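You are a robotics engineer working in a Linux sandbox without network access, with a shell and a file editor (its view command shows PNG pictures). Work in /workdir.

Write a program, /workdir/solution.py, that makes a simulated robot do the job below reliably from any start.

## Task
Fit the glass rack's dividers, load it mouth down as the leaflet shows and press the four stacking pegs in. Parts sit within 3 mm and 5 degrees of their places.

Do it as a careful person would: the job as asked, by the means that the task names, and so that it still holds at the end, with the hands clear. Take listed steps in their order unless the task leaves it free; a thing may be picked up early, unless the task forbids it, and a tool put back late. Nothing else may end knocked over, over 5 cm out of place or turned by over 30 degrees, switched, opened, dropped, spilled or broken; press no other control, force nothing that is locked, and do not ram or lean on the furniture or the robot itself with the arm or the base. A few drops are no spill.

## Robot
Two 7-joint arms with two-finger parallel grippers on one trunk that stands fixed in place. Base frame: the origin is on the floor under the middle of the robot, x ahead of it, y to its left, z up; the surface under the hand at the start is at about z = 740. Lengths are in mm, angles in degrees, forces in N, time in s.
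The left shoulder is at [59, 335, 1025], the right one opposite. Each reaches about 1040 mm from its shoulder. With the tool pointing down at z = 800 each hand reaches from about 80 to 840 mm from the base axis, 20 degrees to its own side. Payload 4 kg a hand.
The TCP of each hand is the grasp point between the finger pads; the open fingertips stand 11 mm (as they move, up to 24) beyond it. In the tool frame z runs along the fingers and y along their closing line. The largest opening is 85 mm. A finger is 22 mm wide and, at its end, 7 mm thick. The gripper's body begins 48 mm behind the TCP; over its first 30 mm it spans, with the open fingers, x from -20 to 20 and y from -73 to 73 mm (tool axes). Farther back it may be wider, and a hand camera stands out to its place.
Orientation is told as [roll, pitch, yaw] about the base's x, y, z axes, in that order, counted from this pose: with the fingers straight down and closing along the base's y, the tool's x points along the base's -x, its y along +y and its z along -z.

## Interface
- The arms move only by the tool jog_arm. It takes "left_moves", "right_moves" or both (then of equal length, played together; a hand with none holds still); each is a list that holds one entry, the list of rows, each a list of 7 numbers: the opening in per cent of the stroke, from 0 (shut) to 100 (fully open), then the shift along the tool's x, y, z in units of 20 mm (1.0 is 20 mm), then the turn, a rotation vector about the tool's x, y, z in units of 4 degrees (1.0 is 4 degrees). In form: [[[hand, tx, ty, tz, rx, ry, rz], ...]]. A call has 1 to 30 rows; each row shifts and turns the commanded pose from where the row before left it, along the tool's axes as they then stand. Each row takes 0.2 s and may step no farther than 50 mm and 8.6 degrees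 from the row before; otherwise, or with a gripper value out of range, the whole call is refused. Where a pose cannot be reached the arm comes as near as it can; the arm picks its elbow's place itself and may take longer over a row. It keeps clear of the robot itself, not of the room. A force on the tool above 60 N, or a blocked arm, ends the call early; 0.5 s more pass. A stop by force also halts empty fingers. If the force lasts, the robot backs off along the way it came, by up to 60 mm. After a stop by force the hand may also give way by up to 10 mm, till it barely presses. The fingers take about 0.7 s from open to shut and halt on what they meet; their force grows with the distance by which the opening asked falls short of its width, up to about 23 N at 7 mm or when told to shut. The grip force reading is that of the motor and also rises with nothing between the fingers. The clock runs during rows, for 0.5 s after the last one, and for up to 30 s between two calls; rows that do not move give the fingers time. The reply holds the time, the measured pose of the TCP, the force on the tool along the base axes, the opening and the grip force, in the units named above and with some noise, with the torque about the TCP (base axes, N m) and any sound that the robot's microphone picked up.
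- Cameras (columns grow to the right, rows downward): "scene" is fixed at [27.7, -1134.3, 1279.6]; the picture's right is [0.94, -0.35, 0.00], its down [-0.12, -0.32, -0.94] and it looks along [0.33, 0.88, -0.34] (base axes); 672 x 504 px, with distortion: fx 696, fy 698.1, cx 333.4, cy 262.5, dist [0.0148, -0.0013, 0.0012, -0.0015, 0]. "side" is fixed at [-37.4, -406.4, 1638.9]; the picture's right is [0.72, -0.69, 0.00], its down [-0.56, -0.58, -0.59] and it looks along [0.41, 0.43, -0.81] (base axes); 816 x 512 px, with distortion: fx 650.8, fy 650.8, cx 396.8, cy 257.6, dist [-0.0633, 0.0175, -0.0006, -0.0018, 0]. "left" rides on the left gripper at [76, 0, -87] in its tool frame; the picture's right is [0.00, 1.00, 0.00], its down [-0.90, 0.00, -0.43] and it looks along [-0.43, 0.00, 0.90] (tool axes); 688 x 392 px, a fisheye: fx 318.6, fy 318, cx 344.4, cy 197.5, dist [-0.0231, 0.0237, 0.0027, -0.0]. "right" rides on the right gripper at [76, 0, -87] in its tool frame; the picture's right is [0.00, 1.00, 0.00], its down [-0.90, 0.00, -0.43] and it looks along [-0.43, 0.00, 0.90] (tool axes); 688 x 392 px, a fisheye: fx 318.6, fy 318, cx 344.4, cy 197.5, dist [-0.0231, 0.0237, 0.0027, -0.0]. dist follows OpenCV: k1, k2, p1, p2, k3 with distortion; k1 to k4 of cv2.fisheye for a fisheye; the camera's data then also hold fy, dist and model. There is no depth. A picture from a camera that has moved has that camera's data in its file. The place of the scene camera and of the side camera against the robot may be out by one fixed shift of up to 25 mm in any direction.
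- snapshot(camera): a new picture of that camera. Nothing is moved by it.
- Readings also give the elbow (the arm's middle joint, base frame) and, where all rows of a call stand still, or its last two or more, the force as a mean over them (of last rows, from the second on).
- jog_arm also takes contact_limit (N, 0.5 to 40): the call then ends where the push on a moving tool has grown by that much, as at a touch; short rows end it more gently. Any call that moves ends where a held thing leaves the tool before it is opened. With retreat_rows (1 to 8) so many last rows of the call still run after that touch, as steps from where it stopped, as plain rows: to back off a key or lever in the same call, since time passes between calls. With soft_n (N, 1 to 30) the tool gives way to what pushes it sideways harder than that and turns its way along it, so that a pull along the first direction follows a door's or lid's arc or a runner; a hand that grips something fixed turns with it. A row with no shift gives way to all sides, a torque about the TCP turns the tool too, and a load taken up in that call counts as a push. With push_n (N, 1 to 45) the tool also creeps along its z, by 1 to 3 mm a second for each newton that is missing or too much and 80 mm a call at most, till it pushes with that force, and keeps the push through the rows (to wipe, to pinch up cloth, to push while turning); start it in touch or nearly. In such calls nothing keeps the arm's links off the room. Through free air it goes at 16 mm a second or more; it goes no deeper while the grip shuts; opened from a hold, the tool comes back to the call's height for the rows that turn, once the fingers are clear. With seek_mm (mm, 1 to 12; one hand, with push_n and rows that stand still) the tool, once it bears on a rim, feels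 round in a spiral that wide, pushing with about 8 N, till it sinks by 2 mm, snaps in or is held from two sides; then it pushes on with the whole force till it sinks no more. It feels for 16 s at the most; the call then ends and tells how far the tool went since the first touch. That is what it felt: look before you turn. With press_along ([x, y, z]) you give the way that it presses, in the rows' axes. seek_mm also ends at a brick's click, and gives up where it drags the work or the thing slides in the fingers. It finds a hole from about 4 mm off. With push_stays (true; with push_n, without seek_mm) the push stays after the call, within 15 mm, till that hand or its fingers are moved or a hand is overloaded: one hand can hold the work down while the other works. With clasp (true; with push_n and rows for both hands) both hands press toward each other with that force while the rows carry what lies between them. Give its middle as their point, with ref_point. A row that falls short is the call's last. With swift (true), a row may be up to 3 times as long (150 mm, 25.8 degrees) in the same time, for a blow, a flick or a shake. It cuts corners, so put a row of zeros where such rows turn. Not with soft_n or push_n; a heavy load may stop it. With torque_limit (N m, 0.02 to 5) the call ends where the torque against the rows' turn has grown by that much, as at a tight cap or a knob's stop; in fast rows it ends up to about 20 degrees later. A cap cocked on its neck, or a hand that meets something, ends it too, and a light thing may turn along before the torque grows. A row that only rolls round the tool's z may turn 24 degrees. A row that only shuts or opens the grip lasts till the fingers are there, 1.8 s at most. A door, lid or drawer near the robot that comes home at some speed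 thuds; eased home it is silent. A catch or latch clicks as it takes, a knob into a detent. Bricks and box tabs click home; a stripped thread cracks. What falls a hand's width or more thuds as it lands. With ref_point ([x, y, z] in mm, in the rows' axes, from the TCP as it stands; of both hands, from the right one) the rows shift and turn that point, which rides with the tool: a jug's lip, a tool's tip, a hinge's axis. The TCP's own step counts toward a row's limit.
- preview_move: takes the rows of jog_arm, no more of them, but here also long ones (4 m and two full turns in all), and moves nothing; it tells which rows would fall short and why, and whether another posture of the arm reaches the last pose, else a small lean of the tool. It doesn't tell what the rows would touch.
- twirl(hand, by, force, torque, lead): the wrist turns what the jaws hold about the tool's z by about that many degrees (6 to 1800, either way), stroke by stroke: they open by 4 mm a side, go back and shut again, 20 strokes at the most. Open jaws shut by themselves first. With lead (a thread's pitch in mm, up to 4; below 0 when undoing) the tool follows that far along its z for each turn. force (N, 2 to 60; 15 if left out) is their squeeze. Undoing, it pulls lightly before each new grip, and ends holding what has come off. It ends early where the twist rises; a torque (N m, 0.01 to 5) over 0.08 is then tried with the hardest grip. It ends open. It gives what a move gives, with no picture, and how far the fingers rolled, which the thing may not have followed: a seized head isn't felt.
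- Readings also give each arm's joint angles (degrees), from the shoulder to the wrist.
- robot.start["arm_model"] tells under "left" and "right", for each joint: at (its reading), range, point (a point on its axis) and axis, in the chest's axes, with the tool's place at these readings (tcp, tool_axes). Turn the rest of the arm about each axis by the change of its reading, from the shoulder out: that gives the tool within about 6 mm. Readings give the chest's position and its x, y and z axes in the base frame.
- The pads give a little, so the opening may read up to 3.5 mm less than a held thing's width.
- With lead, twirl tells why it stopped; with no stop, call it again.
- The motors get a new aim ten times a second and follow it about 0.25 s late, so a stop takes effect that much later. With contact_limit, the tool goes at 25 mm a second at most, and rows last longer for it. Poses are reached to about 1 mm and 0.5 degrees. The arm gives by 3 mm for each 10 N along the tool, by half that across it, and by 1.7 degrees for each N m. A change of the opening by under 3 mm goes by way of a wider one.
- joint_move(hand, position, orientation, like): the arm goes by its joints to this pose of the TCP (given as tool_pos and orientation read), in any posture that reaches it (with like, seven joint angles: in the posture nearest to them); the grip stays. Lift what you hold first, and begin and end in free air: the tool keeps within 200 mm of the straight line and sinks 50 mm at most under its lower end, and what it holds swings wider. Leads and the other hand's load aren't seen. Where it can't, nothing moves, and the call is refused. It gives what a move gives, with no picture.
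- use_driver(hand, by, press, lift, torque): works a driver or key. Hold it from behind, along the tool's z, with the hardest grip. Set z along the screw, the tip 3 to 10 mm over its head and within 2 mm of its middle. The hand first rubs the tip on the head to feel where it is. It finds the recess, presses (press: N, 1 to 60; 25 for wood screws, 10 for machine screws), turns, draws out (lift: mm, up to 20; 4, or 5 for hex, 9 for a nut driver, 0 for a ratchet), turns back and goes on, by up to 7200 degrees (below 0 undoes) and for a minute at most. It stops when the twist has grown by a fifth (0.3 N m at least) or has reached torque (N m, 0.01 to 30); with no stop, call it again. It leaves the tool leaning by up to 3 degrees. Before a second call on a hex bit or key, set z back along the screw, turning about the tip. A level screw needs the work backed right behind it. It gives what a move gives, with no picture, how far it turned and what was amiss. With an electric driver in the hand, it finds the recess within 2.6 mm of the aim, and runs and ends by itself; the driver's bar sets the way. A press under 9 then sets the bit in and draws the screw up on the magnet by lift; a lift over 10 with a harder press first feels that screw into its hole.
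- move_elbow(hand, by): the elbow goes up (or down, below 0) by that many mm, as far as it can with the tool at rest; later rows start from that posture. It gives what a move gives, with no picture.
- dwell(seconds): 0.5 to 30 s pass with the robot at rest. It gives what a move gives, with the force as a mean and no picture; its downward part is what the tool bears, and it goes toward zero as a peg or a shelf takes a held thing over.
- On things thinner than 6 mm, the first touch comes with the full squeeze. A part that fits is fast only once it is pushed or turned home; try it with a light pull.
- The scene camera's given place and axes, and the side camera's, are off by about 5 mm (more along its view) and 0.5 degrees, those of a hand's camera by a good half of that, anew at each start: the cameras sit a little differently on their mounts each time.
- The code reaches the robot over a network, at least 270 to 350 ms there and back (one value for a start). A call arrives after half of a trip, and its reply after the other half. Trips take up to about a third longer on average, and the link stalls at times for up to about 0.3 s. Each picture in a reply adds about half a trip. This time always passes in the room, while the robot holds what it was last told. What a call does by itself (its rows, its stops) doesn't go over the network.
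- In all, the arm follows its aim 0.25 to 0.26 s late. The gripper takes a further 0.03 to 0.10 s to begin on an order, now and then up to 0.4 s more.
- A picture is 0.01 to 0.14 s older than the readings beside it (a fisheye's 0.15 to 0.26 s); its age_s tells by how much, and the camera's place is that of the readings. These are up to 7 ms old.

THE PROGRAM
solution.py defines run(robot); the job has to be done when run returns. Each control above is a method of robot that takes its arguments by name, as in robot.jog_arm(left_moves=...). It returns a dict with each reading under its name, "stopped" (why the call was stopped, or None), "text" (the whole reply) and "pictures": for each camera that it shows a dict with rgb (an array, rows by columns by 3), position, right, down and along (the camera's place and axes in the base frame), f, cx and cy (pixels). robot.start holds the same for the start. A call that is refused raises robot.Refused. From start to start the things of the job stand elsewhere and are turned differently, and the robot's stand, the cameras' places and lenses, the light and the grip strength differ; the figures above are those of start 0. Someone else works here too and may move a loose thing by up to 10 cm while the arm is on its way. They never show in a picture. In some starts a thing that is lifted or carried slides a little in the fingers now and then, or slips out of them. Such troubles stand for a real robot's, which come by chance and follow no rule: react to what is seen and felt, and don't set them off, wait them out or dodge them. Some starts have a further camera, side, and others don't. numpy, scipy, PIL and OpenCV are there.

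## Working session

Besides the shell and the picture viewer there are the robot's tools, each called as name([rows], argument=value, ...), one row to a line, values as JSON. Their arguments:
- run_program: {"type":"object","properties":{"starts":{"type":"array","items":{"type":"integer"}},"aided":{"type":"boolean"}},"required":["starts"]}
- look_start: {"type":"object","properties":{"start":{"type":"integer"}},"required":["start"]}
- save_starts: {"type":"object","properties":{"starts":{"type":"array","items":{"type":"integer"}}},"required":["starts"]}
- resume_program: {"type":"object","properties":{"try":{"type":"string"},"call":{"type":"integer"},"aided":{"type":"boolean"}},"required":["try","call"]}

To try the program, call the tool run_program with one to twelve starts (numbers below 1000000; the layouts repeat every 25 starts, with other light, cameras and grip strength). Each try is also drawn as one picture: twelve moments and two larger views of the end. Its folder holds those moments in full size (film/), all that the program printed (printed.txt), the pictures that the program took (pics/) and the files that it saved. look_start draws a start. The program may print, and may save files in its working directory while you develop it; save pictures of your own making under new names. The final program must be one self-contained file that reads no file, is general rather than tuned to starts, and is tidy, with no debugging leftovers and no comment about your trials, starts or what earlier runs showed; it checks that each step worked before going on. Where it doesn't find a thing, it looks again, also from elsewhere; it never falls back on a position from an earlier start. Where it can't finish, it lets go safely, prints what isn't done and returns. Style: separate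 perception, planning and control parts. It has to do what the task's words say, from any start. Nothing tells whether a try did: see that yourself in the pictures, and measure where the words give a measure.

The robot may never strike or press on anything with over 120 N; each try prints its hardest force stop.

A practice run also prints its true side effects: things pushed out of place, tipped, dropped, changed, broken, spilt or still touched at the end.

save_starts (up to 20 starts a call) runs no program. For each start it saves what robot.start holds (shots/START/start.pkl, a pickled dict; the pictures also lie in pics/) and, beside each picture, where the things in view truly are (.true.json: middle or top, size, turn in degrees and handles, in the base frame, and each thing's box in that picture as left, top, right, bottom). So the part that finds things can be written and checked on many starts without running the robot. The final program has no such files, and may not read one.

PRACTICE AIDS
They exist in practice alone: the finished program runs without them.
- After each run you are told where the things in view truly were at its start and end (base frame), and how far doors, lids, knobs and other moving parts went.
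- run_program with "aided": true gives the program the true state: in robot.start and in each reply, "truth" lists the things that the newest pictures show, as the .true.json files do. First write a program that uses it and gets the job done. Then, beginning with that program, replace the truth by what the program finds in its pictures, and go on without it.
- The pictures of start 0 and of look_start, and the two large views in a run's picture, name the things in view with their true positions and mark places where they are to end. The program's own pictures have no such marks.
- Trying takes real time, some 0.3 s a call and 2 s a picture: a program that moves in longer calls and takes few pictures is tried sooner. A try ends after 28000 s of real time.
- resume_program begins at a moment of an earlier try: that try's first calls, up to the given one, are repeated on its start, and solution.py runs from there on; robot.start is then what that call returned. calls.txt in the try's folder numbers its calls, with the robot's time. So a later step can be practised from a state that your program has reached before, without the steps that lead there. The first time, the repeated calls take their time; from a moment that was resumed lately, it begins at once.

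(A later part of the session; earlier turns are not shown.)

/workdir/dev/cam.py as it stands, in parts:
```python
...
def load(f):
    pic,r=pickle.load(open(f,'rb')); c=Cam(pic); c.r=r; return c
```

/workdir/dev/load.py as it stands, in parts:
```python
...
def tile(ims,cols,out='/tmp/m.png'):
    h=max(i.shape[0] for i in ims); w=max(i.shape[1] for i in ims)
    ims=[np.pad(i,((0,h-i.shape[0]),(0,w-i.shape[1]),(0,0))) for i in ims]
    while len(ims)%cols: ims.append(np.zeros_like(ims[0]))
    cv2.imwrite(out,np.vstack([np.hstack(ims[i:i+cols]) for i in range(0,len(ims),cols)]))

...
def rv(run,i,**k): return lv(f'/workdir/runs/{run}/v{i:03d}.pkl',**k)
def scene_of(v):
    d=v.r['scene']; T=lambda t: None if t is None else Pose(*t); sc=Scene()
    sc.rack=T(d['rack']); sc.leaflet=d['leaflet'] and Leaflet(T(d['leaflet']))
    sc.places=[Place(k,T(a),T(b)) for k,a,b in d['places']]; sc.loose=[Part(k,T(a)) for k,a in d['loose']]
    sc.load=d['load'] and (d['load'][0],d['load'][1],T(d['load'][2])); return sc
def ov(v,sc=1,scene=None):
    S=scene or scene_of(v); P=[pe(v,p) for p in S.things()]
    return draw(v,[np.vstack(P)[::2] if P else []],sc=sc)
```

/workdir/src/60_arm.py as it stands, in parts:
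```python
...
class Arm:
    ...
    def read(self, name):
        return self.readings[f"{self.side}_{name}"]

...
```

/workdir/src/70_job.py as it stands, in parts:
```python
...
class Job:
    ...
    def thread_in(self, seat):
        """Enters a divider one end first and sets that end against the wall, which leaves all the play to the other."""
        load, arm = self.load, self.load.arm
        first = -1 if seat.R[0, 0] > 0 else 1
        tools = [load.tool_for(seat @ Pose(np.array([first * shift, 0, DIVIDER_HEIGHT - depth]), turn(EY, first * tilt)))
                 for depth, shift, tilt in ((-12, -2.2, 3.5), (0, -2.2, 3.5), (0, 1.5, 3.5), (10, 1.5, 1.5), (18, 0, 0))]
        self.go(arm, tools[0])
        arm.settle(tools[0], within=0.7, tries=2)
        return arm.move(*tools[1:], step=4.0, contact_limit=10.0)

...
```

```bash
cd /workdir; ls runs/012_start53 | grep -v pkl; cat runs/012_start53/printed.txt | head; cat dev/drift.py; for s in 50 51 53 55 56 57 58 59 60 61; do echo "== $s"; grep -E 'MEASURE peg' runs/012_start$s/log.txt | cut -c12-110 | head -8; done
```

```text
calls.txt
film
film.png
log.txt
pics
printed.txt
solution.py
Stopped: the rack is not to be seen where it was.
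Not done: 1 of 4 of the kind 'stacking peg' not seen in place.
import re,sys,glob,numpy as np
np.set_printoptions(suppress=True,precision=1,linewidth=200)
for f in sorted(glob.glob(f'/workdir/runs/{sys.argv[1]}_start*/log.txt')):
    M={}; rack=[]; cur=None
    for l in open(f):
        m=re.match(r'MEASURE (\w+) \[(.*?)\] err.* fit ([\d.]+) d \[(.*?)\]',l)
        if m and m[1] in('clear','green','brass'): M.setdefault((m[1],tuple(map(float,m[2].split()))),[]).append(np.array(m[4].split(),float)[:2])
        m=re.match(r'  rack \[(.*?)\] ([-\d.]+)',l)
        if m: cur=np.r_[np.array(m[1].split(),float),float(m[2])]
        if l.startswith('PLAN') and ' peg ' in l and not rack: rack=[cur]
    if len(M)<9 or not rack: continue
    print(f.split('/')[-2],'rack moved',cur-rack[0],' '.join('%s%.1f>%.1f'%(k[0][0],np.hypot(*v[0]),np.hypot(*v[-1])) for k,v in M.items()))
== 50
 [-108. -108.] err [0.3 0.9 1.5] fit 0.99 d [-0.2 -0.2  0.9] (0.1s)
 [-108.  108.] err [0.5 1.4 0.7] fit 0.76 d [0.1 0.4 1.4] (0.1s)
 [ 108. -108.] err [0.1 0.6 0.5] fit 0.95 d [-0.1  0.   0.6] (0.1s)
 [108. 108.] err [0.7 0.8 0.7] fit 0.98 d [0.1 0.7 0.8] (0.1s)
 [108. 108.] err [0.5 1.3 0.8] fit 0.97 d [0.3 0.5 1.3] (0.1s)
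 [ 108. -108.] err [0.5 1.  0.8] fit 0.97 d [-0.2 -0.4  1. ] (0.0s)
 [-108.  108.] err [0.7 1.3 0.6] fit 0.82 d [0.  0.7 1.3] (0.0s)
 [-108. -108.] err [0.7 0.2 1.7] fit 1.00 d [-0.6 -0.3  0.2] (0.0s)
== 51
 [-108.  108.] err [0.7 0.8 0.6] fit 0.89 d [ 0.7 -0.2  0.8] (0.1s)
 [-108. -108.] err [0.4 1.8 0.2] fit 0.90 d [0.4 0.1 1.8] (0.1s)
 [-108. -108.] err [0.5 1.5 0.7] fit 0.87 d [ 0.5 -0.2  1.5] (0.2s)
 [ 108. -108.] err [0.5 1.3 0.9] fit 0.95 d [ 0.4 -0.3  1.3] (0.1s)
 [108. 108.] err [0.5 1.6 0.3] fit 1.00 d [ 0.2 -0.4  1.6] (0.1s)
 [108. 108.] err [0.4 1.5 0.9] fit 0.94 d [ 0.4 -0.2  1.5] (0.1s)
 [ 108. -108.] err [0.7 1.1 0.4] fit 0.96 d [ 0.6 -0.3  1.1] (0.0s)
 [-108.  108.] err [0.3 2.2 0.4] fit 0.89 d [ 0.3 -0.1  2.2] (0.0s)
== 53
 [ 108. -108.] err [0.8 0.3 0.2] fit 0.95 d [0.7 0.3 0.3] (0.1s)
 [-108. -108.] err [0.7 0.9 0.5] fit 0.93 d [0.6 0.3 0.9] (0.1s)
 [108. 108.] err [0.5 0.7 0.5] fit 0.90 d [0.5 0.1 0.7] (0.1s)
 [-108.  108.] err [1.  0.8 0.8] fit 0.97 d [0.8 0.6 0.8] (0.1s)
 [108. 108.] err [0.5 1.  0.5] fit 0.87 d [0.4 0.4 1. ] (0.1s)
 [ 108. -108.] err [0.6 0.7 0.6] fit 0.86 d [ 0.6 -0.   0.7] (0.0s)
 [-108.  108.] err [0.4 2.1 1.1] fit 0.82 d [0.3 0.3 2.1] (0.0s)
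 [-108. -108.] err [0.6 2.7 1.1] fit 0.82 d [0.4 0.4 2.7] (0.0s)
== 55
 [-108. -108.] err [0.8 0.9 0.2] fit 0.88 d [0.8 0.3 0.9] (0.1s)
 [108. 108.] err [0.8 0.6 0.2] fit 0.91 d [0.8 0.1 0.6] (0.1s)
 [ 108. -108.] err [0.7 0.5 0.6] fit 0.89 d [0.6 0.3 0.5] (0.1s)
 [-108.  108.] err [0.1 1.2 0.9] fit 0.85 d [0.  0.1 1.2] (0.1s)
 [108. 108.] err [0.7 0.3 0.7] fit 0.96 d [0.6 0.4 0.3] (0.1s)
 [ 108. -108.] err [0.7 0.1 1.1] fit 0.87 d [ 0.7 -0.1  0.1] (0.0s)
 [-108.  108.] err [0.7 0.8 0.6] fit 0.82 d [-0.1  0.7  0.8] (0.0s)
 [-108. -108.] err [0.  1.2 0.8] fit 0.87 d [-0.  -0.   1.2] (0.0s)
== 56
 [-108. -108.] err [0.8 0.6 0.6] fit 0.84 d [0.8 0.  0.6] (0.1s)
 [108. 108.] err [0.6 0.8 0.6] fit 0.87 d [ 0.6 -0.1  0.8] (0.1s)
 [ 108. -108.] err [0.8 0.2 0.4] fit 0.81 d [0.2 0.7 0.2] (0.1s)
 [-108.  108.] err [0.5 0.4 0.1] fit 0.78 d [-0.   0.5  0.4] (0.1s)
 [108. 108.] err [0.8 0.4 1.2] fit 0.91 d [0.8 0.1 0.4] (0.1s)
 [ 108. -108.] err [0.4 0.6 1. ] fit 1.00 d [0.4 0.3 0.6] (0.0s)
 [-108.  108.] err [0.8 0.4 0.3] fit 0.83 d [-0.1  0.8  0.4] (0.0s)
 [-108. -108.] err [0.3 1.4 0.4] fit 0.74 d [0.  0.3 1.4] (0.0s)
== 57
 [-108. -108.] err [0.9 1.9 0.6] fit 0.93 d [ 0.6 -0.6  1.9] (0.1s)
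 [-108. -108.] err [0.7 1.7 1. ] fit 0.85 d [ 0.6 -0.3  1.7] (0.2s)
 [-108. -108.] err [0.2 1.5 0.3] fit 0.76 d [ 0.1 -0.2  1.5] (0.2s)
 [ 108. -108.] err [0.5 1.  0.1] fit 0.97 d [0.5 0.1 1. ] (0.1s)
 [108. 108.] err [0.5 1.3 0.4] fit 0.96 d [ 0.4 -0.2  1.3] (0.1s)
 [-108.  108.] err [1.  1.6 1.3] fit 0.96 d [ 0.9 -0.4  1.6] (0.1s)
 [108. 108.] err [0.4 1.5 0.3] fit 1.00 d [0.4 0.2 1.5] (0.1s)
 [ 108. -108.] err [0.7 0.6 0.4] fit 0.92 d [ 0.7 -0.1  0.6] (0.0s)
== 58
 [-108.  108.] err [0.8 1.  0.6] fit 0.90 d [-0.5 -0.6  1. ] (0.1s)
 [108. 108.] err [0.1 0.5 1.2] fit 0.79 d [-0.1  0.   0.5] (0.1s)
 [-108. -108.] err [0.4 1.2 0.2] fit 0.99 d [-0.4  0.   1.2] (0.1s)
 [ 108. -108.] err [0.4 1.6 0.4] fit 0.90 d [-0.2 -0.3  1.6] (0.1s)
 [108. 108.] err [0.8 2.1 0.9] fit 0.95 d [ 0.8 -0.   2.1] (0.1s)
 [ 108. -108.] err [0.5 2.2 0.5] fit 0.91 d [ 0.3 -0.4  2.2] (0.0s)
 [-108.  108.] err [0.5 1.4 0.8] fit 0.99 d [-0.5 -0.1  1.4] (0.0s)
 [-108. -108.] err [0.6 0.3 0.7] fit 0.88 d [-0.6 -0.1  0.3] (0.0s)
== 59
 [ 108. -108.] err [0.8 0.9 0.2] fit 0.94 d [0.7 0.3 0.9] (0.1s)
 [-108. -108.] err [0.9 0.9 0.5] fit 0.94 d [0.9 0.3 0.9] (0.1s)
 [108. 108.] err [0.7 1.1 0.2] fit 1.00 d [ 0.7 -0.2  1.1] (0.1s)
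 [-108.  108.] err [0.6 1.4 0.3] fit 0.90 d [0.5 0.2 1.4] (0.1s)
 [108. 108.] err [0.6 1.  0.1] fit 0.96 d [0.5 0.1 1. ] (0.1s)
 [ 108. -108.] err [0.8 0.7 0.2] fit 0.97 d [ 0.8 -0.3  0.7] (0.0s)
 [-108.  108.] err [0.6 1.4 1.2] fit 0.79 d [0.4 0.4 1.4] (0.0s)
 [-108. -108.] err [0.5 1.5 0.7] fit 0.70 d [0.2 0.5 1.5] (0.0s)
== 60
 [-108.  108.] err [0.4 1.6 0.2] fit 0.88 d [ 0.4 -0.   1.6] (0.1s)
 [-108.  108.] err [0.5 1.6 0.8] fit 0.92 d [ 0.3 -0.5  1.6] (0.2s)
 [-108. -108.] err [0.1 1.8 0.6] fit 0.79 d [0.  0.1 1.8] (0.1s)
 [-108. -108.] err [0.4 1.3 0.5] fit 0.84 d [0.3 0.1 1.3] (0.2s)
 [108. 108.] err [0.1 1.4 0.9] fit 0.95 d [-0.1 -0.   1.4] (0.1s)
== 61
 [108. 108.] err [0.6 1.5 0.6] fit 0.84 d [-0.6  0.   1.5] (0.1s)
 [-108. -108.] err [0.4 1.7 0.6] fit 0.91 d [-0.4  0.2  1.7] (0.1s)
 [-108. -108.] err [0.5 1.8 0.8] fit 0.86 d [-0.5  0.1  1.8] (0.2s)
 [-108. -108.] err [0.5 1.5 0.5] fit 0.89 d [-0.4  0.3  1.5] (0.2s)
 [-108.  108.] err [0.2 1.6 0.2] fit 0.82 d [0.2 0.1 1.6] (0.1s)
 [ 108. -108.] err [0.5 1.4 0.7] fit 0.79 d [-0.  -0.5  1.4] (0.1s)
 [108. 108.] err [0.2 1.7 1.1] fit 0.78 d [-0.2  0.1  1.7] (0.1s)
 [ 108. -108.] err [0.3 1.7 0.8] fit 0.72 d [ 0.1 -0.2  1.7] (0.0s)
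```

```bash
cd /workdir; for s in 50 56 58; do echo "== $s"; awk '/INHAND peg/{p=1; print; next} /MEASURE peg/{ if(p) print; p=0} p&&/#/{print}' runs/012_start$s/log.txt | sed -E 's/ +/ /g; s/ t[0-9.]+ n/ n/; s/contact_limit/cl/; s/the push on the tool grew.*N/TOUCH/' | cut -c1-170 | grep -E 'cl|INHAND|MEASURE|heard|push_n' | head -24; done
```

```text
== 50
 INHAND peg [-30.3 -0. 39.4] ax[ 86 0 -50] yaw179.7 fit 0.45 (0.3s)
 #412 l n3 [ 497.6 -141.9 841.3] e [ 0.6 -0.1 0.9] [ 38. -47. 219.] F [0.3 0.7 2.7] w 18.9 {'cl': 4.0} 
 #413 l n6 [ 497.2 -142.2 831.6] e [-0. -0.4 13.3] [ 38. -47. 219.] F [-0.6 0.7 0.8] w 18.9 {'cl': 17.3} stopped in row 6 (left hand): the force on the tool changed by as
MEASURE peg [-108. -108.] err [0.3 0.9 1.5] fit 0.99 d [-0.2 -0.2 0.9] (0.1s)
 INHAND peg [18.5 0.4 46.1] ax[-47 0 -89] yaw-33.3 fit 0.59 (0.3s)
 #441 l n3 [ 301.8 -108.3 845.6] e [-0. 0.1 1.6] [ 10. 26. 159.] F [-0.1 -1.1 3.4] w 18.8 {'cl': 4.0} 
 #442 l n6 [ 302.2 -108.4 837.5] e [ 0.4 0. 15.3] [ 10. 26. 159.] F [-0.4 -0.5 1.9] w 18.8 {'cl': 16.6} stopped in row 6 (left hand): the force on the tool changed by as 
MEASURE peg [-108. 108.] err [0.5 1.4 0.7] fit 0.76 d [0.1 0.4 1.4] (0.1s)
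 INHAND peg [-0.4 0.1 49.4] ax[ 2 0 -100] yaw-15.0 fit 0.78 (0.1s)
 #467 l n3 [535. 84.6 845.6] e [ 0.4 -0.2 2.1] [ -0. -1. 159.] F [0.9 0.2 0.3] w 18.7 {'cl': 4.0} stopped in row 3 (left hand): the force on the tool changed by as much a
 #468 l n6 [535.4 84.9 837.1] e [ 0.4 0.3 15.9] [ -0. -1. 159.] F [0.3 1.2 0.6] w 18.7 {'cl': 19.7} stopped in row 6 (left hand): the force on the tool changed by as much
MEASURE peg [ 108. -108.] err [0.1 0.6 0.5] fit 0.95 d [-0.1 0. 0.6] (0.1s)
 INHAND peg [ 0.6 0.4 48.1] ax[ 2 -1 -100] yaw-15.2 fit 0.50 (0.3s)
 #490 l n4 [318.5 108.4 843.8] e [-0.5 0.3 1.7] [ -0. -1. 159.] F [-0.7 0.5 -0.2] w 18.8 {'cl': 4.0} stopped in row 4 (left hand): the force on the tool changed by as muc
 #491 l n6 [318.7 108.3 835.7] e [ 0.2 -0.1 16.7] [ -0. -1. 159.] F [ 0.8 -0.5 0.3] w 18.8 {'cl': 20.2} stopped in row 5 (left hand): the force on the tool changed by as 
MEASURE peg [108. 108.] err [0.7 0.8 0.7] fit 0.98 d [0.1 0.7 0.8] (0.1s)
== 56
 INHAND peg [ 1.1 0. 48.2] ax[ 2 0 -100] yaw179.9 fit 0.62 (0.3s)
 #413 l n3 [412.9 -67.7 844.4] e [ 0.6 -0.1 2. ] [-0. 1. -1.] F [-0.2 1.2 4.2] w 18.9 {'cl': 4.0} 
 #414 l n6 [412.4 -67.7 836. ] e [ 0.1 -0.1 14.7] [-0. 1. -1.] F [0.3 0.3 0.3] w 18.9 {'cl': 15.8} stopped in row 6 (left hand): the force on the tool changed by as much 
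MEASURE peg [-108. -108.] err [0.8 0.6 0.6] fit 0.84 d [0.8 0. 0.6] (0.1s)
 INHAND peg [ 0.6 -0.2 50.7] ax[ 1 0 -100] yaw179.9 fit 0.65 (0.3s)
 #436 l n4 [630.4 144.9 845.6] e [0.2 0.3 1. ] [ 1. 0. -1.] F [ 0.7 1.2 -1.3] w 18.6 {'cl': 4.0} stopped in row 4 (left hand): the force on the tool changed by as much as
 #437 l n7 [630.2 145. 838.2] e [-0.2 0.1 18.4] [ 1. 0. -1.] F [0. 1.6 1. ] w 18.6 {'cl': 21.3} stopped in row 7 (left hand): the force on the tool changed by as much as 
MEASURE peg [108. 108.] err [0.6 0.8 0.6] fit 0.87 d [ 0.6 -0.1 0.8] (0.1s)
 INHAND peg [-7.8 0.1 46.9] ax[ 27 0 -96] yaw179.7 fit 0.58 (0.3s)
 #464 l n3 [626.8 -66. 844. ] e [0.2 0.2 2.8] [-16. 0. 89.] F [-0.3 0. 0. ] w 18.4 {'cl': 4.0} stopped in row 3 (left hand): the force on the tool changed by as much as w
 #465 l n6 [626.7 -66.3 835.7] e [-0.1 -0.3 16.4] [-16. 0. 89.] F [0. 0.4 0.6] w 18.4 {'cl': 20.0} stopped in row 5 (left hand): the force on the tool changed by as much 
MEASURE peg [ 108. -108.] err [0.8 0.2 0.4] fit 0.81 d [0.2 0.7 0.2] (0.1s)
 INHAND peg [-0.4 0.1 49. ] ax[ 0 0 -100] yaw-90.1 fit 0.76 (0.1s)
 #491 l n3 [413.9 147.7 845.2] e [ 0.7 -0.1 1.6] [ 0. -0. 89.] F [0.6 1.3 1.6] w 18.9 {'cl': 4.0} 
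 #492 l n6 [413.6 147.7 835.8] e [ 0.1 -0. 14.9] [ 0. -1. 89.] F [0.6 0.2 1.2] w 18.9 {'cl': 18.4} stopped in row 5 (left hand): the force on the tool changed by as much 
MEASURE peg [-108. 108.] err [0.5 0.4 0.1] fit 0.78 d [-0. 0.5 0.4] (0.1s)
== 58
 INHAND peg [ 0.7 0.3 48.2] ax[ 3 -1 -100] yaw-150.3 fit 0.78 (0.1s)
 #436 l n3 [548.5 -28.2 844.8] e [0.1 0.5 2.2] [-1. 2. 34.] F [ 0.2 1.1 -0.5] w 18.7 {'cl': 4.0} stopped in row 3 (left hand): the force on the tool changed by as much as
 #437 l n7 [548.4 -28.5 836.7] e [-0.1 -0.3 17. ] [-1. 2. 34.] F [ 0. -0.4 0.5] w 18.7 {'cl': 20.5} stopped in row 7 (left hand): the force on the tool changed by as much
MEASURE peg [-108. 108.] err [0.8 1. 0.6] fit 0.90 d [-0.5 -0.6 1. ] (0.1s)
 INHAND peg [-0. 0. 53.] ax[ -6 0 -100] yaw-149.6 fit 0.53 (0.3s)
 #462 l n4 [331. 10.7 849.9] e [-0.1 1.3 3. ] [ 2. -3. 34.] F [ 0. -0.4 0.6] w 19.0 {'cl': 4.0} stopped in row 4 (left hand): the force on the tool changed by as much as 
 #463 l n6 [331. 10.1 849.5] e [ 0. -0.6 23.8] [ 2. -3. 34.] F [0.3 0.7 0.3] w 19.0 {'cl': 19.4} stopped in row 3 (left hand): the force on the tool changed by as much as
 INHAND peg [-0.4 0.1 52.9] ax[ -4 0 -100] yaw-149.6 fit 0.41 (0.3s)
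 #473 l n3 [330.8 9.9 849.9] e [ 0. -0.3 2.4] [ 2. -1. 49.] F [-0.1 -0.5 1.8] w 19.0 {'cl': 4.0} stopped in row 3 (left hand): the force on the tool changed by as much as
 #474 l n6 [331. 9.7 849.8] e [ 0.2 -0.2 23.1] [ 2. -1. 49.] F [0. 1. 1.7] w 19.0 {'cl': 18.2} stopped in row 4 (left hand): the force on the tool changed by as much as w
 INHAND peg [-0.1 0.3 52. ] ax[ -1 0 -100] yaw-149.6 fit 0.53 (0.3s)
 #492 l n4 [333. 12. 846.] e [ 1.5 -0.6 0.2] [ 0. -1. -11.] F [ 2.3 -0.7 1.8] w 19.0 {'cl': 4.0} 
 #493 l n6 [332.9 12.3 836.8] e [ 1.4 -0.3 14.1] [ 0. -1. -11.] F [ 0.5 -0.4 0. ] w 19.0 {'cl': 18.2} stopped in row 5 (left hand): the force on the tool changed by as mu
MEASURE peg [108. 108.] err [0.1 0.5 1.2] fit 0.79 d [-0.1 0. 0.5] (0.1s)
 INHAND peg [-0. 0.2 48.7] ax[ 2 0 -100] yaw180.0 fit 0.53 (0.3s)
 #515 l n4 [588.4 181.6 844.4] e [ 0.1 -0.5 1.4] [0. 1. 4.] F [ 0.1 0.4 -0.7] w 18.9 {'cl': 4.0} stopped in row 4 (left hand): the force on the tool changed by as much as
 #516 l n7 [588. 181.5 836.2] e [-0.4 -0.1 17.1] [0. 1. 4.] F [-0.5 0.6 0.6] w 18.9 {'cl': 20.7} stopped in row 6 (left hand): the force on the tool changed by as much as
MEASURE peg [-108. -108.] err [0.4 1.2 0.2] fit 0.99 d [-0.4 0. 1.2] (0.1s)
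 INHAND peg [ 0.4 0.2 47.4] ax[ 1 0 -100] yaw-164.8 fit 0.47 (0.3s)
 #541 l n4 [376.5 225. 842.5] e [ 0.2 -0.1 0.9] [-1. 0. 4.] F [-0.2 0.1 -0.8] w 18.7 {'cl': 4.0} stopped in row 4 (left hand): the force on the tool changed by as much as
 #542 l n7 [376.6 224.9 834.7] e [ 0.1 -0.1 17.5] [-1. 0. 4.] F [-0.2 0.3 1.8] w 18.7 {'cl': 20.8} stopped in row 5 (left hand): the force on the tool changed by as much 
MEASURE peg [ 108. -108.] err [0.4 1.6 0.4] fit 0.90 d [-0.2 -0.3 1.6] (0.1s)
```

```bash
cd /workdir; for s in 50 51 53 55 56 57 58 59 60 61; do echo "== $s $(grep -c "snap" runs/012_start$s/log.txt)  $(grep -o "'heard': '[a-z ,]*'" runs/012_start$s/log.txt | sort | uniq -c | tr '\n' ' ')"; done; grep -h snap runs/012_start58/log.txt | cut -c1-330 | head -5;  awk '/MEASURE peg/{p=1} p' runs/012_start58/log.txt | grep -nE 'PLAN|HELD|!!' | grep -v 'no route' | cut -c1-150 | head -20
```

```text
== 50 4        4 'heard': 'snap' 
== 51 4        4 'heard': 'snap' 
== 53 4        1 'heard': 'pop, thud'       4 'heard': 'snap' 
== 55 4        4 'heard': 'snap' 
== 56 4        4 'heard': 'snap' 
== 57 4        4 'heard': 'snap' 
== 58 4        1 'heard': 'pop, thud'       4 'heard': 'snap' 
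== 59 4        4 'heard': 'snap' 
== 60 3        3 'heard': 'snap'       1 'heard': 'thud' 
== 61 4        1 'heard': 'pop'       4 'heard': 'snap' 
     #437 l t721.6 n7 [548.4 -28.5 836.7] e [-0.1 -0.3 17. ] [-1.  2. 34.] F [ 0.  -0.4  0.5] w 18.7  {'contact_limit': 20.5} stopped in row 7 (left hand): the force on the tool changed by as much as was asked; the commanded pose now li {'heard': 'snap'}
     #493 l t807.0 n6 [332.9  12.3 836.8] e [ 1.4 -0.3 14.1] [  0.  -1. -11.] F [ 0.5 -0.4  0. ] w 19.0  {'contact_limit': 18.2} stopped in row 5 (left hand): the force on the tool changed by as much as was asked; the commanded pose now li {'heard': 'snap'}
     #516 l t843.6 n7 [588.  181.5 836.2] e [-0.4 -0.1 17.1] [0. 1. 4.] F [-0.5  0.6  0.6] w 18.9  {'contact_limit': 20.7} stopped in row 6 (left hand): the force on the tool changed by as much as was asked; the commanded pose now li {'heard': 'snap'}
     #542 l t882.8 n7 [376.6 224.9 834.7] e [ 0.1 -0.1 17.5] [-1.  0.  4.] F [-0.2  0.3  1.8] w 18.7  {'contact_limit': 20.8} stopped in row 5 (left hand): the force on the tool changed by as much as was asked; the commanded pose now li {'heard': 'snap'}
3:PLAN left peg at [370.6 392.6 772.3] tilt 0 cost 8.1 skew 0 open 40 tool [370.6 392.6 794.2] [ 0. -0. 30.] end [334.4  12.  835.7] [ 0.  -0.  33.9] 
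12:HELD peg w 19.0 in hand [ 1.  -0.1 49.3] ax[   0    0 -100] yaw-149.6 (1.0s)
26:!! SETBACK in put_in : the stacking peg met something on its way in
39:!! SETBACK in put_in : the stacking peg met something on its way in
42:!! untwist right -> [ 445.1 -417.7 1030.3] [-63.  35. -82.  93.  35.  83. 157.] (0.0s)
63:PLAN left peg at [311.7 531.  768.3] tilt 0 cost 9.3 skew 0 open 40 tool [311.7 531.  790.1] [0. 0. 0.] end [587.1 181.7 835.7] [ 0.  -0.   3.5] (0
72:HELD peg w 18.9 in hand [-0.3  0.  49.7] ax[   0    0 -100] yaw-180.0 (0.6s)
89:PLAN left peg at [514.4 571.8 767. ] tilt 0 cost 13.4 skew 0 open 40 tool [514.4 571.8 788.9] [ 0. -0. 15.] end [375.3 225.  835.7] [ 0.  -0.   3.5
98:HELD peg w 18.7 in hand [-0.4  0.  49.3] ax[   0    0 -100] yaw-164.8 (0.7s)
214:PLAN left peg at [375.3 224.5 815.7] tilt 1 cost 15.2 skew 0 open 40 tool [375.  224.3 837.6] [  0.6  -0.7 -11.4] end [375.1 224.6 835.7] [  0.   
222:HELD peg w 19.0 in hand [-0.6 -0.2 49.7] ax[   0    1 -100] yaw0.1 (0.9s)
229:!! SETBACK in sight : the rack is not to be seen where it was
236:!! SETBACK in sight : the rack is not to be seen where it was
239:!! untwist right -> [ 444.9 -417.4 1029.6] [-63.  36. -83.  93.  36.  84. 156.] (0.0s)
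247:!! SETBACK in sight : the rack is not to be seen where it was
250:!! untwist right -> [ 445.1 -417.8 1029.5] [-62.  36. -84.  93.  36.  84. 156.] (0.0s)
258:!! SETBACK in sight : the rack is not to be seen where it was
261:!! untwist right -> [ 445.  -417.3 1030. ] [-63.  36. -84.  93.  36.  84. 156.] (0.0s)
269:!! SETBACK in sight : the rack is not to be seen where it was
272:!! untwist right -> [ 445.3 -417.6 1030.1] [-62.  36. -83.  93.  36.  84. 156.] (0.0s)
```

```bash
cd /workdir; grep -l 'left the tool\|slipped' runs/*/log.txt; for f in $(grep -l 'left the tool\|slipped' runs/*/log.txt); do echo "== $f"; grep -B4 -m1 'slipped' $f | sed -E 's/ +/ /g' | cut -c1-200; done; echo; grep -h 'slid' runs/01[012]*/log.txt | awk '{print int($2)}' | sort -n | uniq -c | tr '\n' ';'
```

```text
runs/010_start5/log.txt
runs/010_start6/log.txt
runs/010_start8/log.txt
runs/010_start9/log.txt
runs/012_start59/log.txt
runs/012_start60/log.txt
== runs/010_start5/log.txt
 #311 r t507.8 n2 [ 656.8 -256.1 823.3] e [-0.3 0.5 0.5] [ -0. 0. -60.] F [0.3 0.4 0.1] w 66.1 
 #312 r t509.9 n2 [ 656.7 -256.1 823.2] e [-0.3 0.3 0.2] [ -0. 0. -60.] F [ 0.8 -0.3 -0.4] w 45.0 
HELD brass w 45.0 in hand [-0.1 0.1 77.9] ax[ 0 0 -100] yaw119.7 (1.8s)
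 #314 r t512.9 n24 [ 654. -256. 921.9] e [ 153.5 -267.5 26. ] [ 0. -0. -60.] F [0.8 0.6 0.6] w 0.2 stopped in row 7 (right hand): the held thing left the tool; the commanded pose is now the measured o
!! SETBACK in put_in : the brass measure slipped out of the fingers
== runs/010_start6/log.txt
 #250 l t360.2 n2 [585.3 342.7 795.9] e [-0.1 -0.1 -0.5] [ -0. -0. 181.] F [-0.2 0. 0.7] w 2.7 
HELD yellow w 2.7 in hand [-10. -0.2 51.7] ax[ 0 1 -100] yaw-179.6 (0.6s)
 #252 r t365.3 n20 [ 418.3 -430.2 1042.9] e [-1.7 0. 2.9] [-0. -0. -0.] F [-0.4 0.1 0.3] w 84.8 
 #253 l t367.5 n5 [585.5 344.5 837. ] e [ 0.2 -0.1 1.1] [ -0. -0. 180.] F [ 0.1 -0.3 -0.1] w 0.1 stopped in row 5 (left hand): the held thing left the tool; the commanded pose is now the measured one 
!! SETBACK in put_down : the yellow divider slipped out of the fingers
== runs/010_start8/log.txt
 #3180 r t3857.2 n2 [ 408.4 -109.3 818.6] e [-0.1 -0.3 -0.1] [ 0. -0. 0.] F [ 0.3 0. -0.4] w 44.4 
HELD clear w 44.4 in hand [ 0.3 -0. 78.3] ax[ -1 0 -100] yaw-180.0 (3.3s)
 #3182 l t3861.3 n15 [ 419.6 497.4 1040.1] e [-0.4 -0.5 0.1] [-0. 0. 0.] F [-0.1 0.4 -0.2] w 85.1 
 #3183 r t3863.5 n5 [ 408. -110.1 859.1] e [-0.8 -1.2 0.4] [ 0. -0. 0.] F [-0.3 -0.1 0.3] w 0.0 stopped in row 5 (right hand): the held thing left the tool; the commanded pose is now the measured one 
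!! SETBACK in put_down : the tasting glass slipped out of the fingers
== runs/010_start9/log.txt
 #76 l t144.2 n2 [680.2 335.5 797.2] e [1. 0.1 1.1] [ 0. 0. 90.] F [ 0. 0. -0.5] w 24.0 
 #77 l t146.0 n2 [680.2 335.5 797.5] e [0.6 0.1 1. ] [-0. 0. 90.] F [-0.7 -0.2 1. ] w 2.8 
HELD blue w 2.8 in hand [-10.6 -0.1 53.2] ax[ 1 0 -100] yaw0.0 (0.4s)
 #79 l t148.4 n20 [664.8 311.6 870. ] e [174.5 256.7 -1.3] [-1. 0. 90.] F [ 0.1 -2.5 -0.8] w 0.1 stopped in row 7 (left hand): the held thing left the tool; the commanded pose is now the measured one 
!! SETBACK in put_in : the blue divider slipped out of the fingers
== runs/012_start59/log.txt
 #277 r t442.8 n10 [ 654.9 -245.7 824.2] e [-0.9 -0.2 1.2] [ -0. 0. -150.] F [ 0.1 0.1 -0.2] w 65.8 {'contact_limit': 4.0} 
 #278 r t444.4 n2 [ 655.2 -245.5 824.9] e [-0.3 0.1 1.4] [ 0. -0. -150.] F [ 0.6 -0.8 0.1] w 43.8 
HELD green w 43.8 in hand [ 0.2 0. 79.9] ax[ 0 0 -100] yaw30.2 (1.9s)
 #281 r t448.7 n24 [ 534.2 -148.7 885.2] e [ 9.5 -212.9 -12.7] [ 0. -0. -150.] F [0.1 0.9 1. ] w 0.0 stopped in row 10 (right hand): the held thing left the tool; the commanded pose is now the measure
!! SETBACK in put_in : the green beaker slipped out of the fingers
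== runs/012_start60/log.txt
 #302 r t470.9 n2 [ 405.8 -385.3 822.5] e [0.6 1.1 0.3] [ 0. -0. -75.] F [ 0.7 0.2 -0.3] w 66.3 
 #303 r t472.4 n2 [ 405.9 -385.5 822.6] e [0.5 0.5 0.3] [ 0. 0. -75.] F [-0.2 0. 0.6] w 44.3 
HELD green w 44.3 in hand [-0.3 0.1 78.3] ax[ 1 0 -100] yaw105.1 (1.3s)
 #306 r t476.0 n22 [ 415.2 -359.7 931.6] e [ -81.7 -286.2 35.3] [ -0. 0. -74.] F [-0.7 0.5 0.3] w 0.1 stopped in row 8 (right hand): the held thing left the tool; the commanded pose is now the measure
!! SETBACK in put_in : the green beaker slipped out of the fingers

    101 0;    175 1;     68 2;     34 3;     34 4;     17 5;      5 6;      2 7;      1 9;      2 12;      1 13;      1 18;      1 28;      2 30;
```

```bash
cd /workdir; for f in runs/01[012]*/log.txt; do n=$(awk '/INHAND/{k=$2; f=$NF; l=$0} /slid/{ if ($2>3) printf "%s:%s ", k,$2 }' $f); echo "$(echo $f | cut -d/ -f2) $n"; done; grep -c 'LOST' runs/01[02]*/log.txt | tr '\n' ' ' | sed 's/runs\///g; s/\/log.txt//g'
```

```text
010_start0 brass:3.3 
010_start10 
010_start11 peg:3.6 
010_start2 clear:5.0 green:3.2 brass:3.1 
010_start26 
010_start3 blue:6.8 brass:3.1 
010_start4 clear:3.8 
010_start5 yellow:9.2 yellow:6.5 clear:4.0 clear:5.5 green:4.6 
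010_start6 blue:30.7 blue:28.7 yellow:18.9 yellow:4.4 
010_start7 blue:3.6 clear:3.9 peg:3.1 peg:3.8 
010_start8 yellow:5.5 clear:4.0 clear:7.8 clear:4.2 clear:4.0 clear:4.2 clear:3.9 clear:4.9 clear:5.4 clear:5.5 clear:4.1 clear:5.7 clear:4.1 clear:5.4 clear:4.3 clear:5.0 clear:4.5 clear:4.2 clear:5.5 clear:4.2 clear:4.8 clear:4.2 clear:5.4 clear:3.6 clear:4.1 clear:3.9 clear:3.8 clear:4.1 clear:5.8 clear:5.4 clear:4.4 clear:4.4 clear:4.2 clear:3.9 clear:4.3 clear:3.9 clear:4.6 clear:3.8 clear:3.9 clear:3.9 clear:5.1 clear:3.8 clear:5.1 clear:4.0 clear:12.1 clear:4.0 clear:4.0 clear:3.4 clear:5.8 clear:3.9 clear:4.0 clear:3.8 clear:4.2 clear:4.0 clear:3.7 clear:4.1 clear:3.9 clear:3.9 clear:4.2 clear:4.3 clear:3.7 clear:4.1 
010_start9 
012_start50 
012_start51 
012_start52 
012_start53 peg:4.3 
012_start54 blue:6.5 yellow:13.2 
012_start55 yellow:5.5 
012_start56 peg:3.2 
012_start57 blue:3.4 blue:30.8 peg:3.1 peg:3.2 
012_start58 clear:3.6 peg:6.1 
012_start59 yellow:12.1 
012_start60 clear:5.8 brass:7.0 peg:6.5 
012_start61 
010_start0:0 010_start10:0 010_start11:0 010_start2:1 010_start26:1 010_start3:0 010_start4:1 010_start5:1 010_start6:1 010_start7:0 010_start8:8 010_start9:0 012_start50:0 012_start51:0 012_start52:0 012_start53:0 012_start54:4 012_start55:0 012_start56:1 012_start57:0 012_start58:1 012_start59:0 012_start60:6 012_start61:0 
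```

```bash
cd /workdir; for r in 010_start9 010_start6 010_start5 012_start59 012_start60; do echo "== $r"; grep -A60 -m1 'slipped' runs/$r/log.txt | grep -E 'look|FOUND|LOST|PLAN|SETB' | sed -E 's/ +/ /g' | cut -c1-120 | head -7; done
```

```text
== 010_start9
!! SETBACK in put_in : the blue divider slipped out of the fingers
 look v027 left [664.3 320.9 963.7] call 84
!! FOUND blue [680.5 345.5 769.8] tilt 1 fit 0.98
PLAN left blue at [680.5 345.5 769.8] tilt 1 cost 9.5 open 24 tool [680.2 345.6 795.1] [-0. -0.7 90. ] end [490.1 65.2 7
 look v028 left [679.3 347.1 883.9] call 87
 look v029 left [680.5 344.5 837.2] call 89
 look v030 left [490.9 64.6 870.7] call 95
== 010_start6
!! SETBACK in put_down : the yellow divider slipped out of the fingers
 look v053 left [576.8 343.8 963. ] call 258
!! FOUND yellow [568.3 341.2 771.7] tilt 0 fit 1.00
RELAY PLAN left yellow at [568.3 341.2 771.7] tilt 0 cost 17.3 open 24 tool [578.3 341.4 797. ] [ -0. 0. 181.3] end [529
 look v054 left [578.7 341.6 887.4] call 277
 look v055 left [577.9 341.9 838.9] call 279
 look v056 left [585. 343.8 835.2] call 286
== 010_start5
!! SETBACK in put_in : the brass measure slipped out of the fingers
PLAN right brass at [ 455.4 -335.5 783.3] tilt 0 cost 17.8 open 66 tool [ 455.4 -335.5 823.3] [ -0. 0. -90.] end [500.5 
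 look v086 right [ 454.1 -335.2 913.8] call 317
 look v087 right [ 455.4 -334.8 865.1] call 319
 look v088 right [501.9 11.3 896.5] call 324
 look v089 left [547.1 217.4 971.8] call 325
 look v090 right [500.3 12.8 916. ] call 332
== 012_start59
!! SETBACK in put_in : the green beaker slipped out of the fingers
PLAN right green at [ 455. -328.1 785.3] tilt 0 cost 17.2 skew 0 open 66 tool [ 455. -328.1 822.2] [ -0. 0. -150.] end [
 look v071 right [ 455.3 -327. 913.3] call 285
 look v072 right [ 456.5 -329.4 864.8] call 287
 look v073 right [523.4 63.2 895.6] call 295
 look v074 left [520.3 285.1 952.6] call 296
 look v075 right [523.7 65.2 916.8] call 306
== 012_start60
!! SETBACK in put_in : the green beaker slipped out of the fingers
 look v078 right [ 442.2 -409.6 955.3] call 309
!! FOUND green [ 402. -387.1 784. ] tilt 0 fit 0.94
PLAN right green at [ 402. -387.1 784. ] tilt 0 cost 28.2 skew 0 open 66 tool [ 402. -387.1 820.9] [ 0. 0. -90.] end [49
 look v079 right [ 400.9 -387.6 912. ] call 313
 look v080 right [ 401.5 -387.5 863.2] call 315
 look v081 right [496.7 -73.5 894.6] call 322
```

```bash
cd /workdir; grep -E 'SURVEY' -A1 runs/012_start54/log.txt | tr '|' '\n' | grep -E 'clear|SURV'; grep -nE 'PLAN|HELD|LOST|FOUND|SETB|look' runs/012_start54/log.txt | awk '/PLAN.*clear/{p=1} p' | sed -E 's/ +/ /g' | cut -c1-110 | head -50
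```

```text
SURVEY leaflet [722.  -98.5 740. ] ax[  0   0 100] yaw-1.0
 clear [ 555.3 -394.7  789.2] t0 f0.72 
 clear [ 655.4 -477.9  788.9] t0 f0.74 
 clear [ 745.8 -392.   786.7] t0 f0.56 (11.1s)
163:PLAN right clear at [ 555.3 -394.7 789.2] tilt 0 cost 16.2 skew 0 open 66 tool [ 555.3 -394.7 823.2] [ -0.
165: look v043 right [ 557. -395.9 914. ] call 170
168: look v044 right [ 554.6 -395.8 867.1] call 172
173:HELD clear w 44.4 in hand [ 0.3 0.1 78.3] ax[ 0 0 -100] yaw164.8 (1.9s)
175: look v045 right [620.4 -22.6 895.4] call 180
176: look v046 left [591.5 186.9 976.1] call 181
187: look v047 right [619.4 -20.1 914.4] call 189
188: look v048 left [591.5 187. 976.1] call 190
194:PLAN right clear at [ 745.8 -392. 786.7] tilt 0 cost 23.0 skew 0 open 66 tool [ 745.8 -392. 820.6] [ -0. -
196: look v049 right [ 746.9 -394.1 911. ] call 198
198:!! LOST clear [ 745.8 -392. 786.7]
199:!! FOUND clear [ 742.2 -359.7 767.1] tilt 92 fit 0.55
200:!! SETBACK in fetch : the tasting glass or its neighbours are not where they were
201:PLAN right clear at [ 742.2 -359.7 767.1] tilt 92 cost 111.6 skew 0 open 56 tool [ 740.5 -388.9 774.7] [ 3
204: look v050 right [ 737.8 -436.5 850.3] call 203
206:!! LOST clear [ 742.2 -359.7 767.1]
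207:!! FOUND clear [ 743.8 -445.5 765.4] tilt 91 fit 0.45
208:!! SETBACK in fetch : the tasting glass or its neighbours are not where they were
216:PLAN right clear at [ 743.8 -445.5 765.4] tilt 91 cost 113.4 skew 0 open 56 tool [ 742.7 -418.8 774.5] [-1
218: look v051 right [ 741. -394.3 860.5] call 217
220:!! LOST clear [ 743.8 -445.5 765.4]
221:!! SETBACK in fetch : the tasting glass or its neighbours are not where they were
228:PLAN right clear at [ 655.5 -478.1 788.6] tilt 0 cost 24.2 skew 0 open 66 tool [ 655.5 -478.1 822.6] [ -0.
230: look v052 right [ 655.3 -476.4 914.3] call 230
233: look v053 right [ 654.9 -476.4 866.8] call 232
238:HELD clear w 44.9 in hand [-0.3 -0.2 78. ] ax[ 0 0 -100] yaw150.0 (2.5s)
240: look v054 right [628.4 -85. 896. ] call 240
241: look v055 left [564.5 131.2 942.8] call 241
255: look v056 right [629.3 -85.3 916.5] call 252
256: look v057 left [564.5 131.1 942.9] call 253
261: look v058 left [631. -28.5 956.5] call 258
263:!! FOUND clear [692.6 105.2 764. ] tilt 90 fit 0.57
267:RELAY PLAN left clear at [692.6 105.2 764. ] tilt 90 cost 41.2 skew 0 open 66 tool [692.4 134.3 772.3] [-3
269: look v059 left [675.4 183. 847.9] call 266
271:!! LOST clear [692.6 105.2 764. ]
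272:!! FOUND clear [688.2 13.7 767.1] tilt 92 fit 0.56
273:!! SETBACK in fetch : the tasting glass or its neighbours are not where they were
275:!! SETBACK in choose_fetch : no tasting glass was found where a hand can take it
280:!! SETBACK in choose_fetch : no tasting glass was found where a hand can take it
283:!! SETBACK in choose_fetch : no tasting glass was found where a hand can take it
286:!! SETBACK in choose_fetch : no tasting glass was found where a hand can take it
289:!! SETBACK in choose_fetch : no tasting glass was found where a hand can take it
292:!! SETBACK in choose_fetch : no tasting glass was found where a hand can take it
295:!! SETBACK in choose_fetch : no tasting glass was found where a hand can take it
298:!! SETBACK in choose_fetch : no tasting glass was found where a hand can take it
301:!! SETBACK in choose_fetch : no tasting glass was found where a hand can take it
304:!! SETBACK in choose_fetch : no tasting glass was found where a hand can take it
307:!! SETBACK in choose_fetch : no tasting glass was found where a hand can take it
```

```bash
cd /workdir; grep -E 'look|CAL' runs/012_start54/log.txt | head -24 | sed -E 's/ +/ /g' | cut -c1-60 | tr '\n' ';'; cat > /tmp/c.py <<'E'
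exec(open('/workdir/dev/load.py').read())
run='012_start54'
sc=scene_of(rv(run,22))
mt=rv(run,22).r['mount'] if rv(run,22).r['side']=='right' else rv(run,22).r['other_mount']
vs=[rv(run,i,mount=mt) for i in (11,16,17,18)]
tile([ov(v,1,sc) for v in vs]+[ov(rv(run,50),1),ov(rv(run,59),1)],2)
E
python3 /tmp/c.py
```

```text
 look v001 right [ 444.8 -449.6 1029.8] call 4; look v002 left [ 420.2 58.6 1038. ] call 6; look v003 left [562.9 25.7 960.8] call 11; look v004 left [569.3 -95.4 934.6] call 14; look v005 left [482.8 -97.4 936.2] call 17; look v006 left [560.8 -39.7 930.4] call 20; look v007 left [501.9 -97.1 931.1] call 23; look v008 left [512.2 32.7 960.9] call 26;CAL left 6 [-2.03, 1.65, -3.21, -0.09, 0.17, -0.4, 0.0, 0.0,; look v009 left [670.5 199.6 992.2] call 29; look v010 left [388.7 199.9 993.7] call 32; look v011 right [ 563.3 -216.1 958.4] call 37; look v012 right [574.8 -96.8 933.6] call 40; look v013 right [488.8 -98.2 935.8] call 43; look v014 right [ 566.2 -157.7 931. ] call 46; look v015 right [507.1 -99. 930.4] call 49; look v016 right [ 518. -228.5 962. ] call 52;CAL right 6 [3.26, 1.31, 4.02, -0.06, -0.16, 0.17, 0.4, 0.04; look v017 right [ 667.3 -399.3 991.4] call 55; look v018 right [ 388. -396.8 993.8] call 58; look v019 left [567.6 185.3 886. ] call 64; look v020 left [568.1 185.7 837.4] call 66; look v021 left [ 536.6 -113.5 871.7] call 73; look v022 right [ 436.9 -291.5 959. ] call 74;
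```

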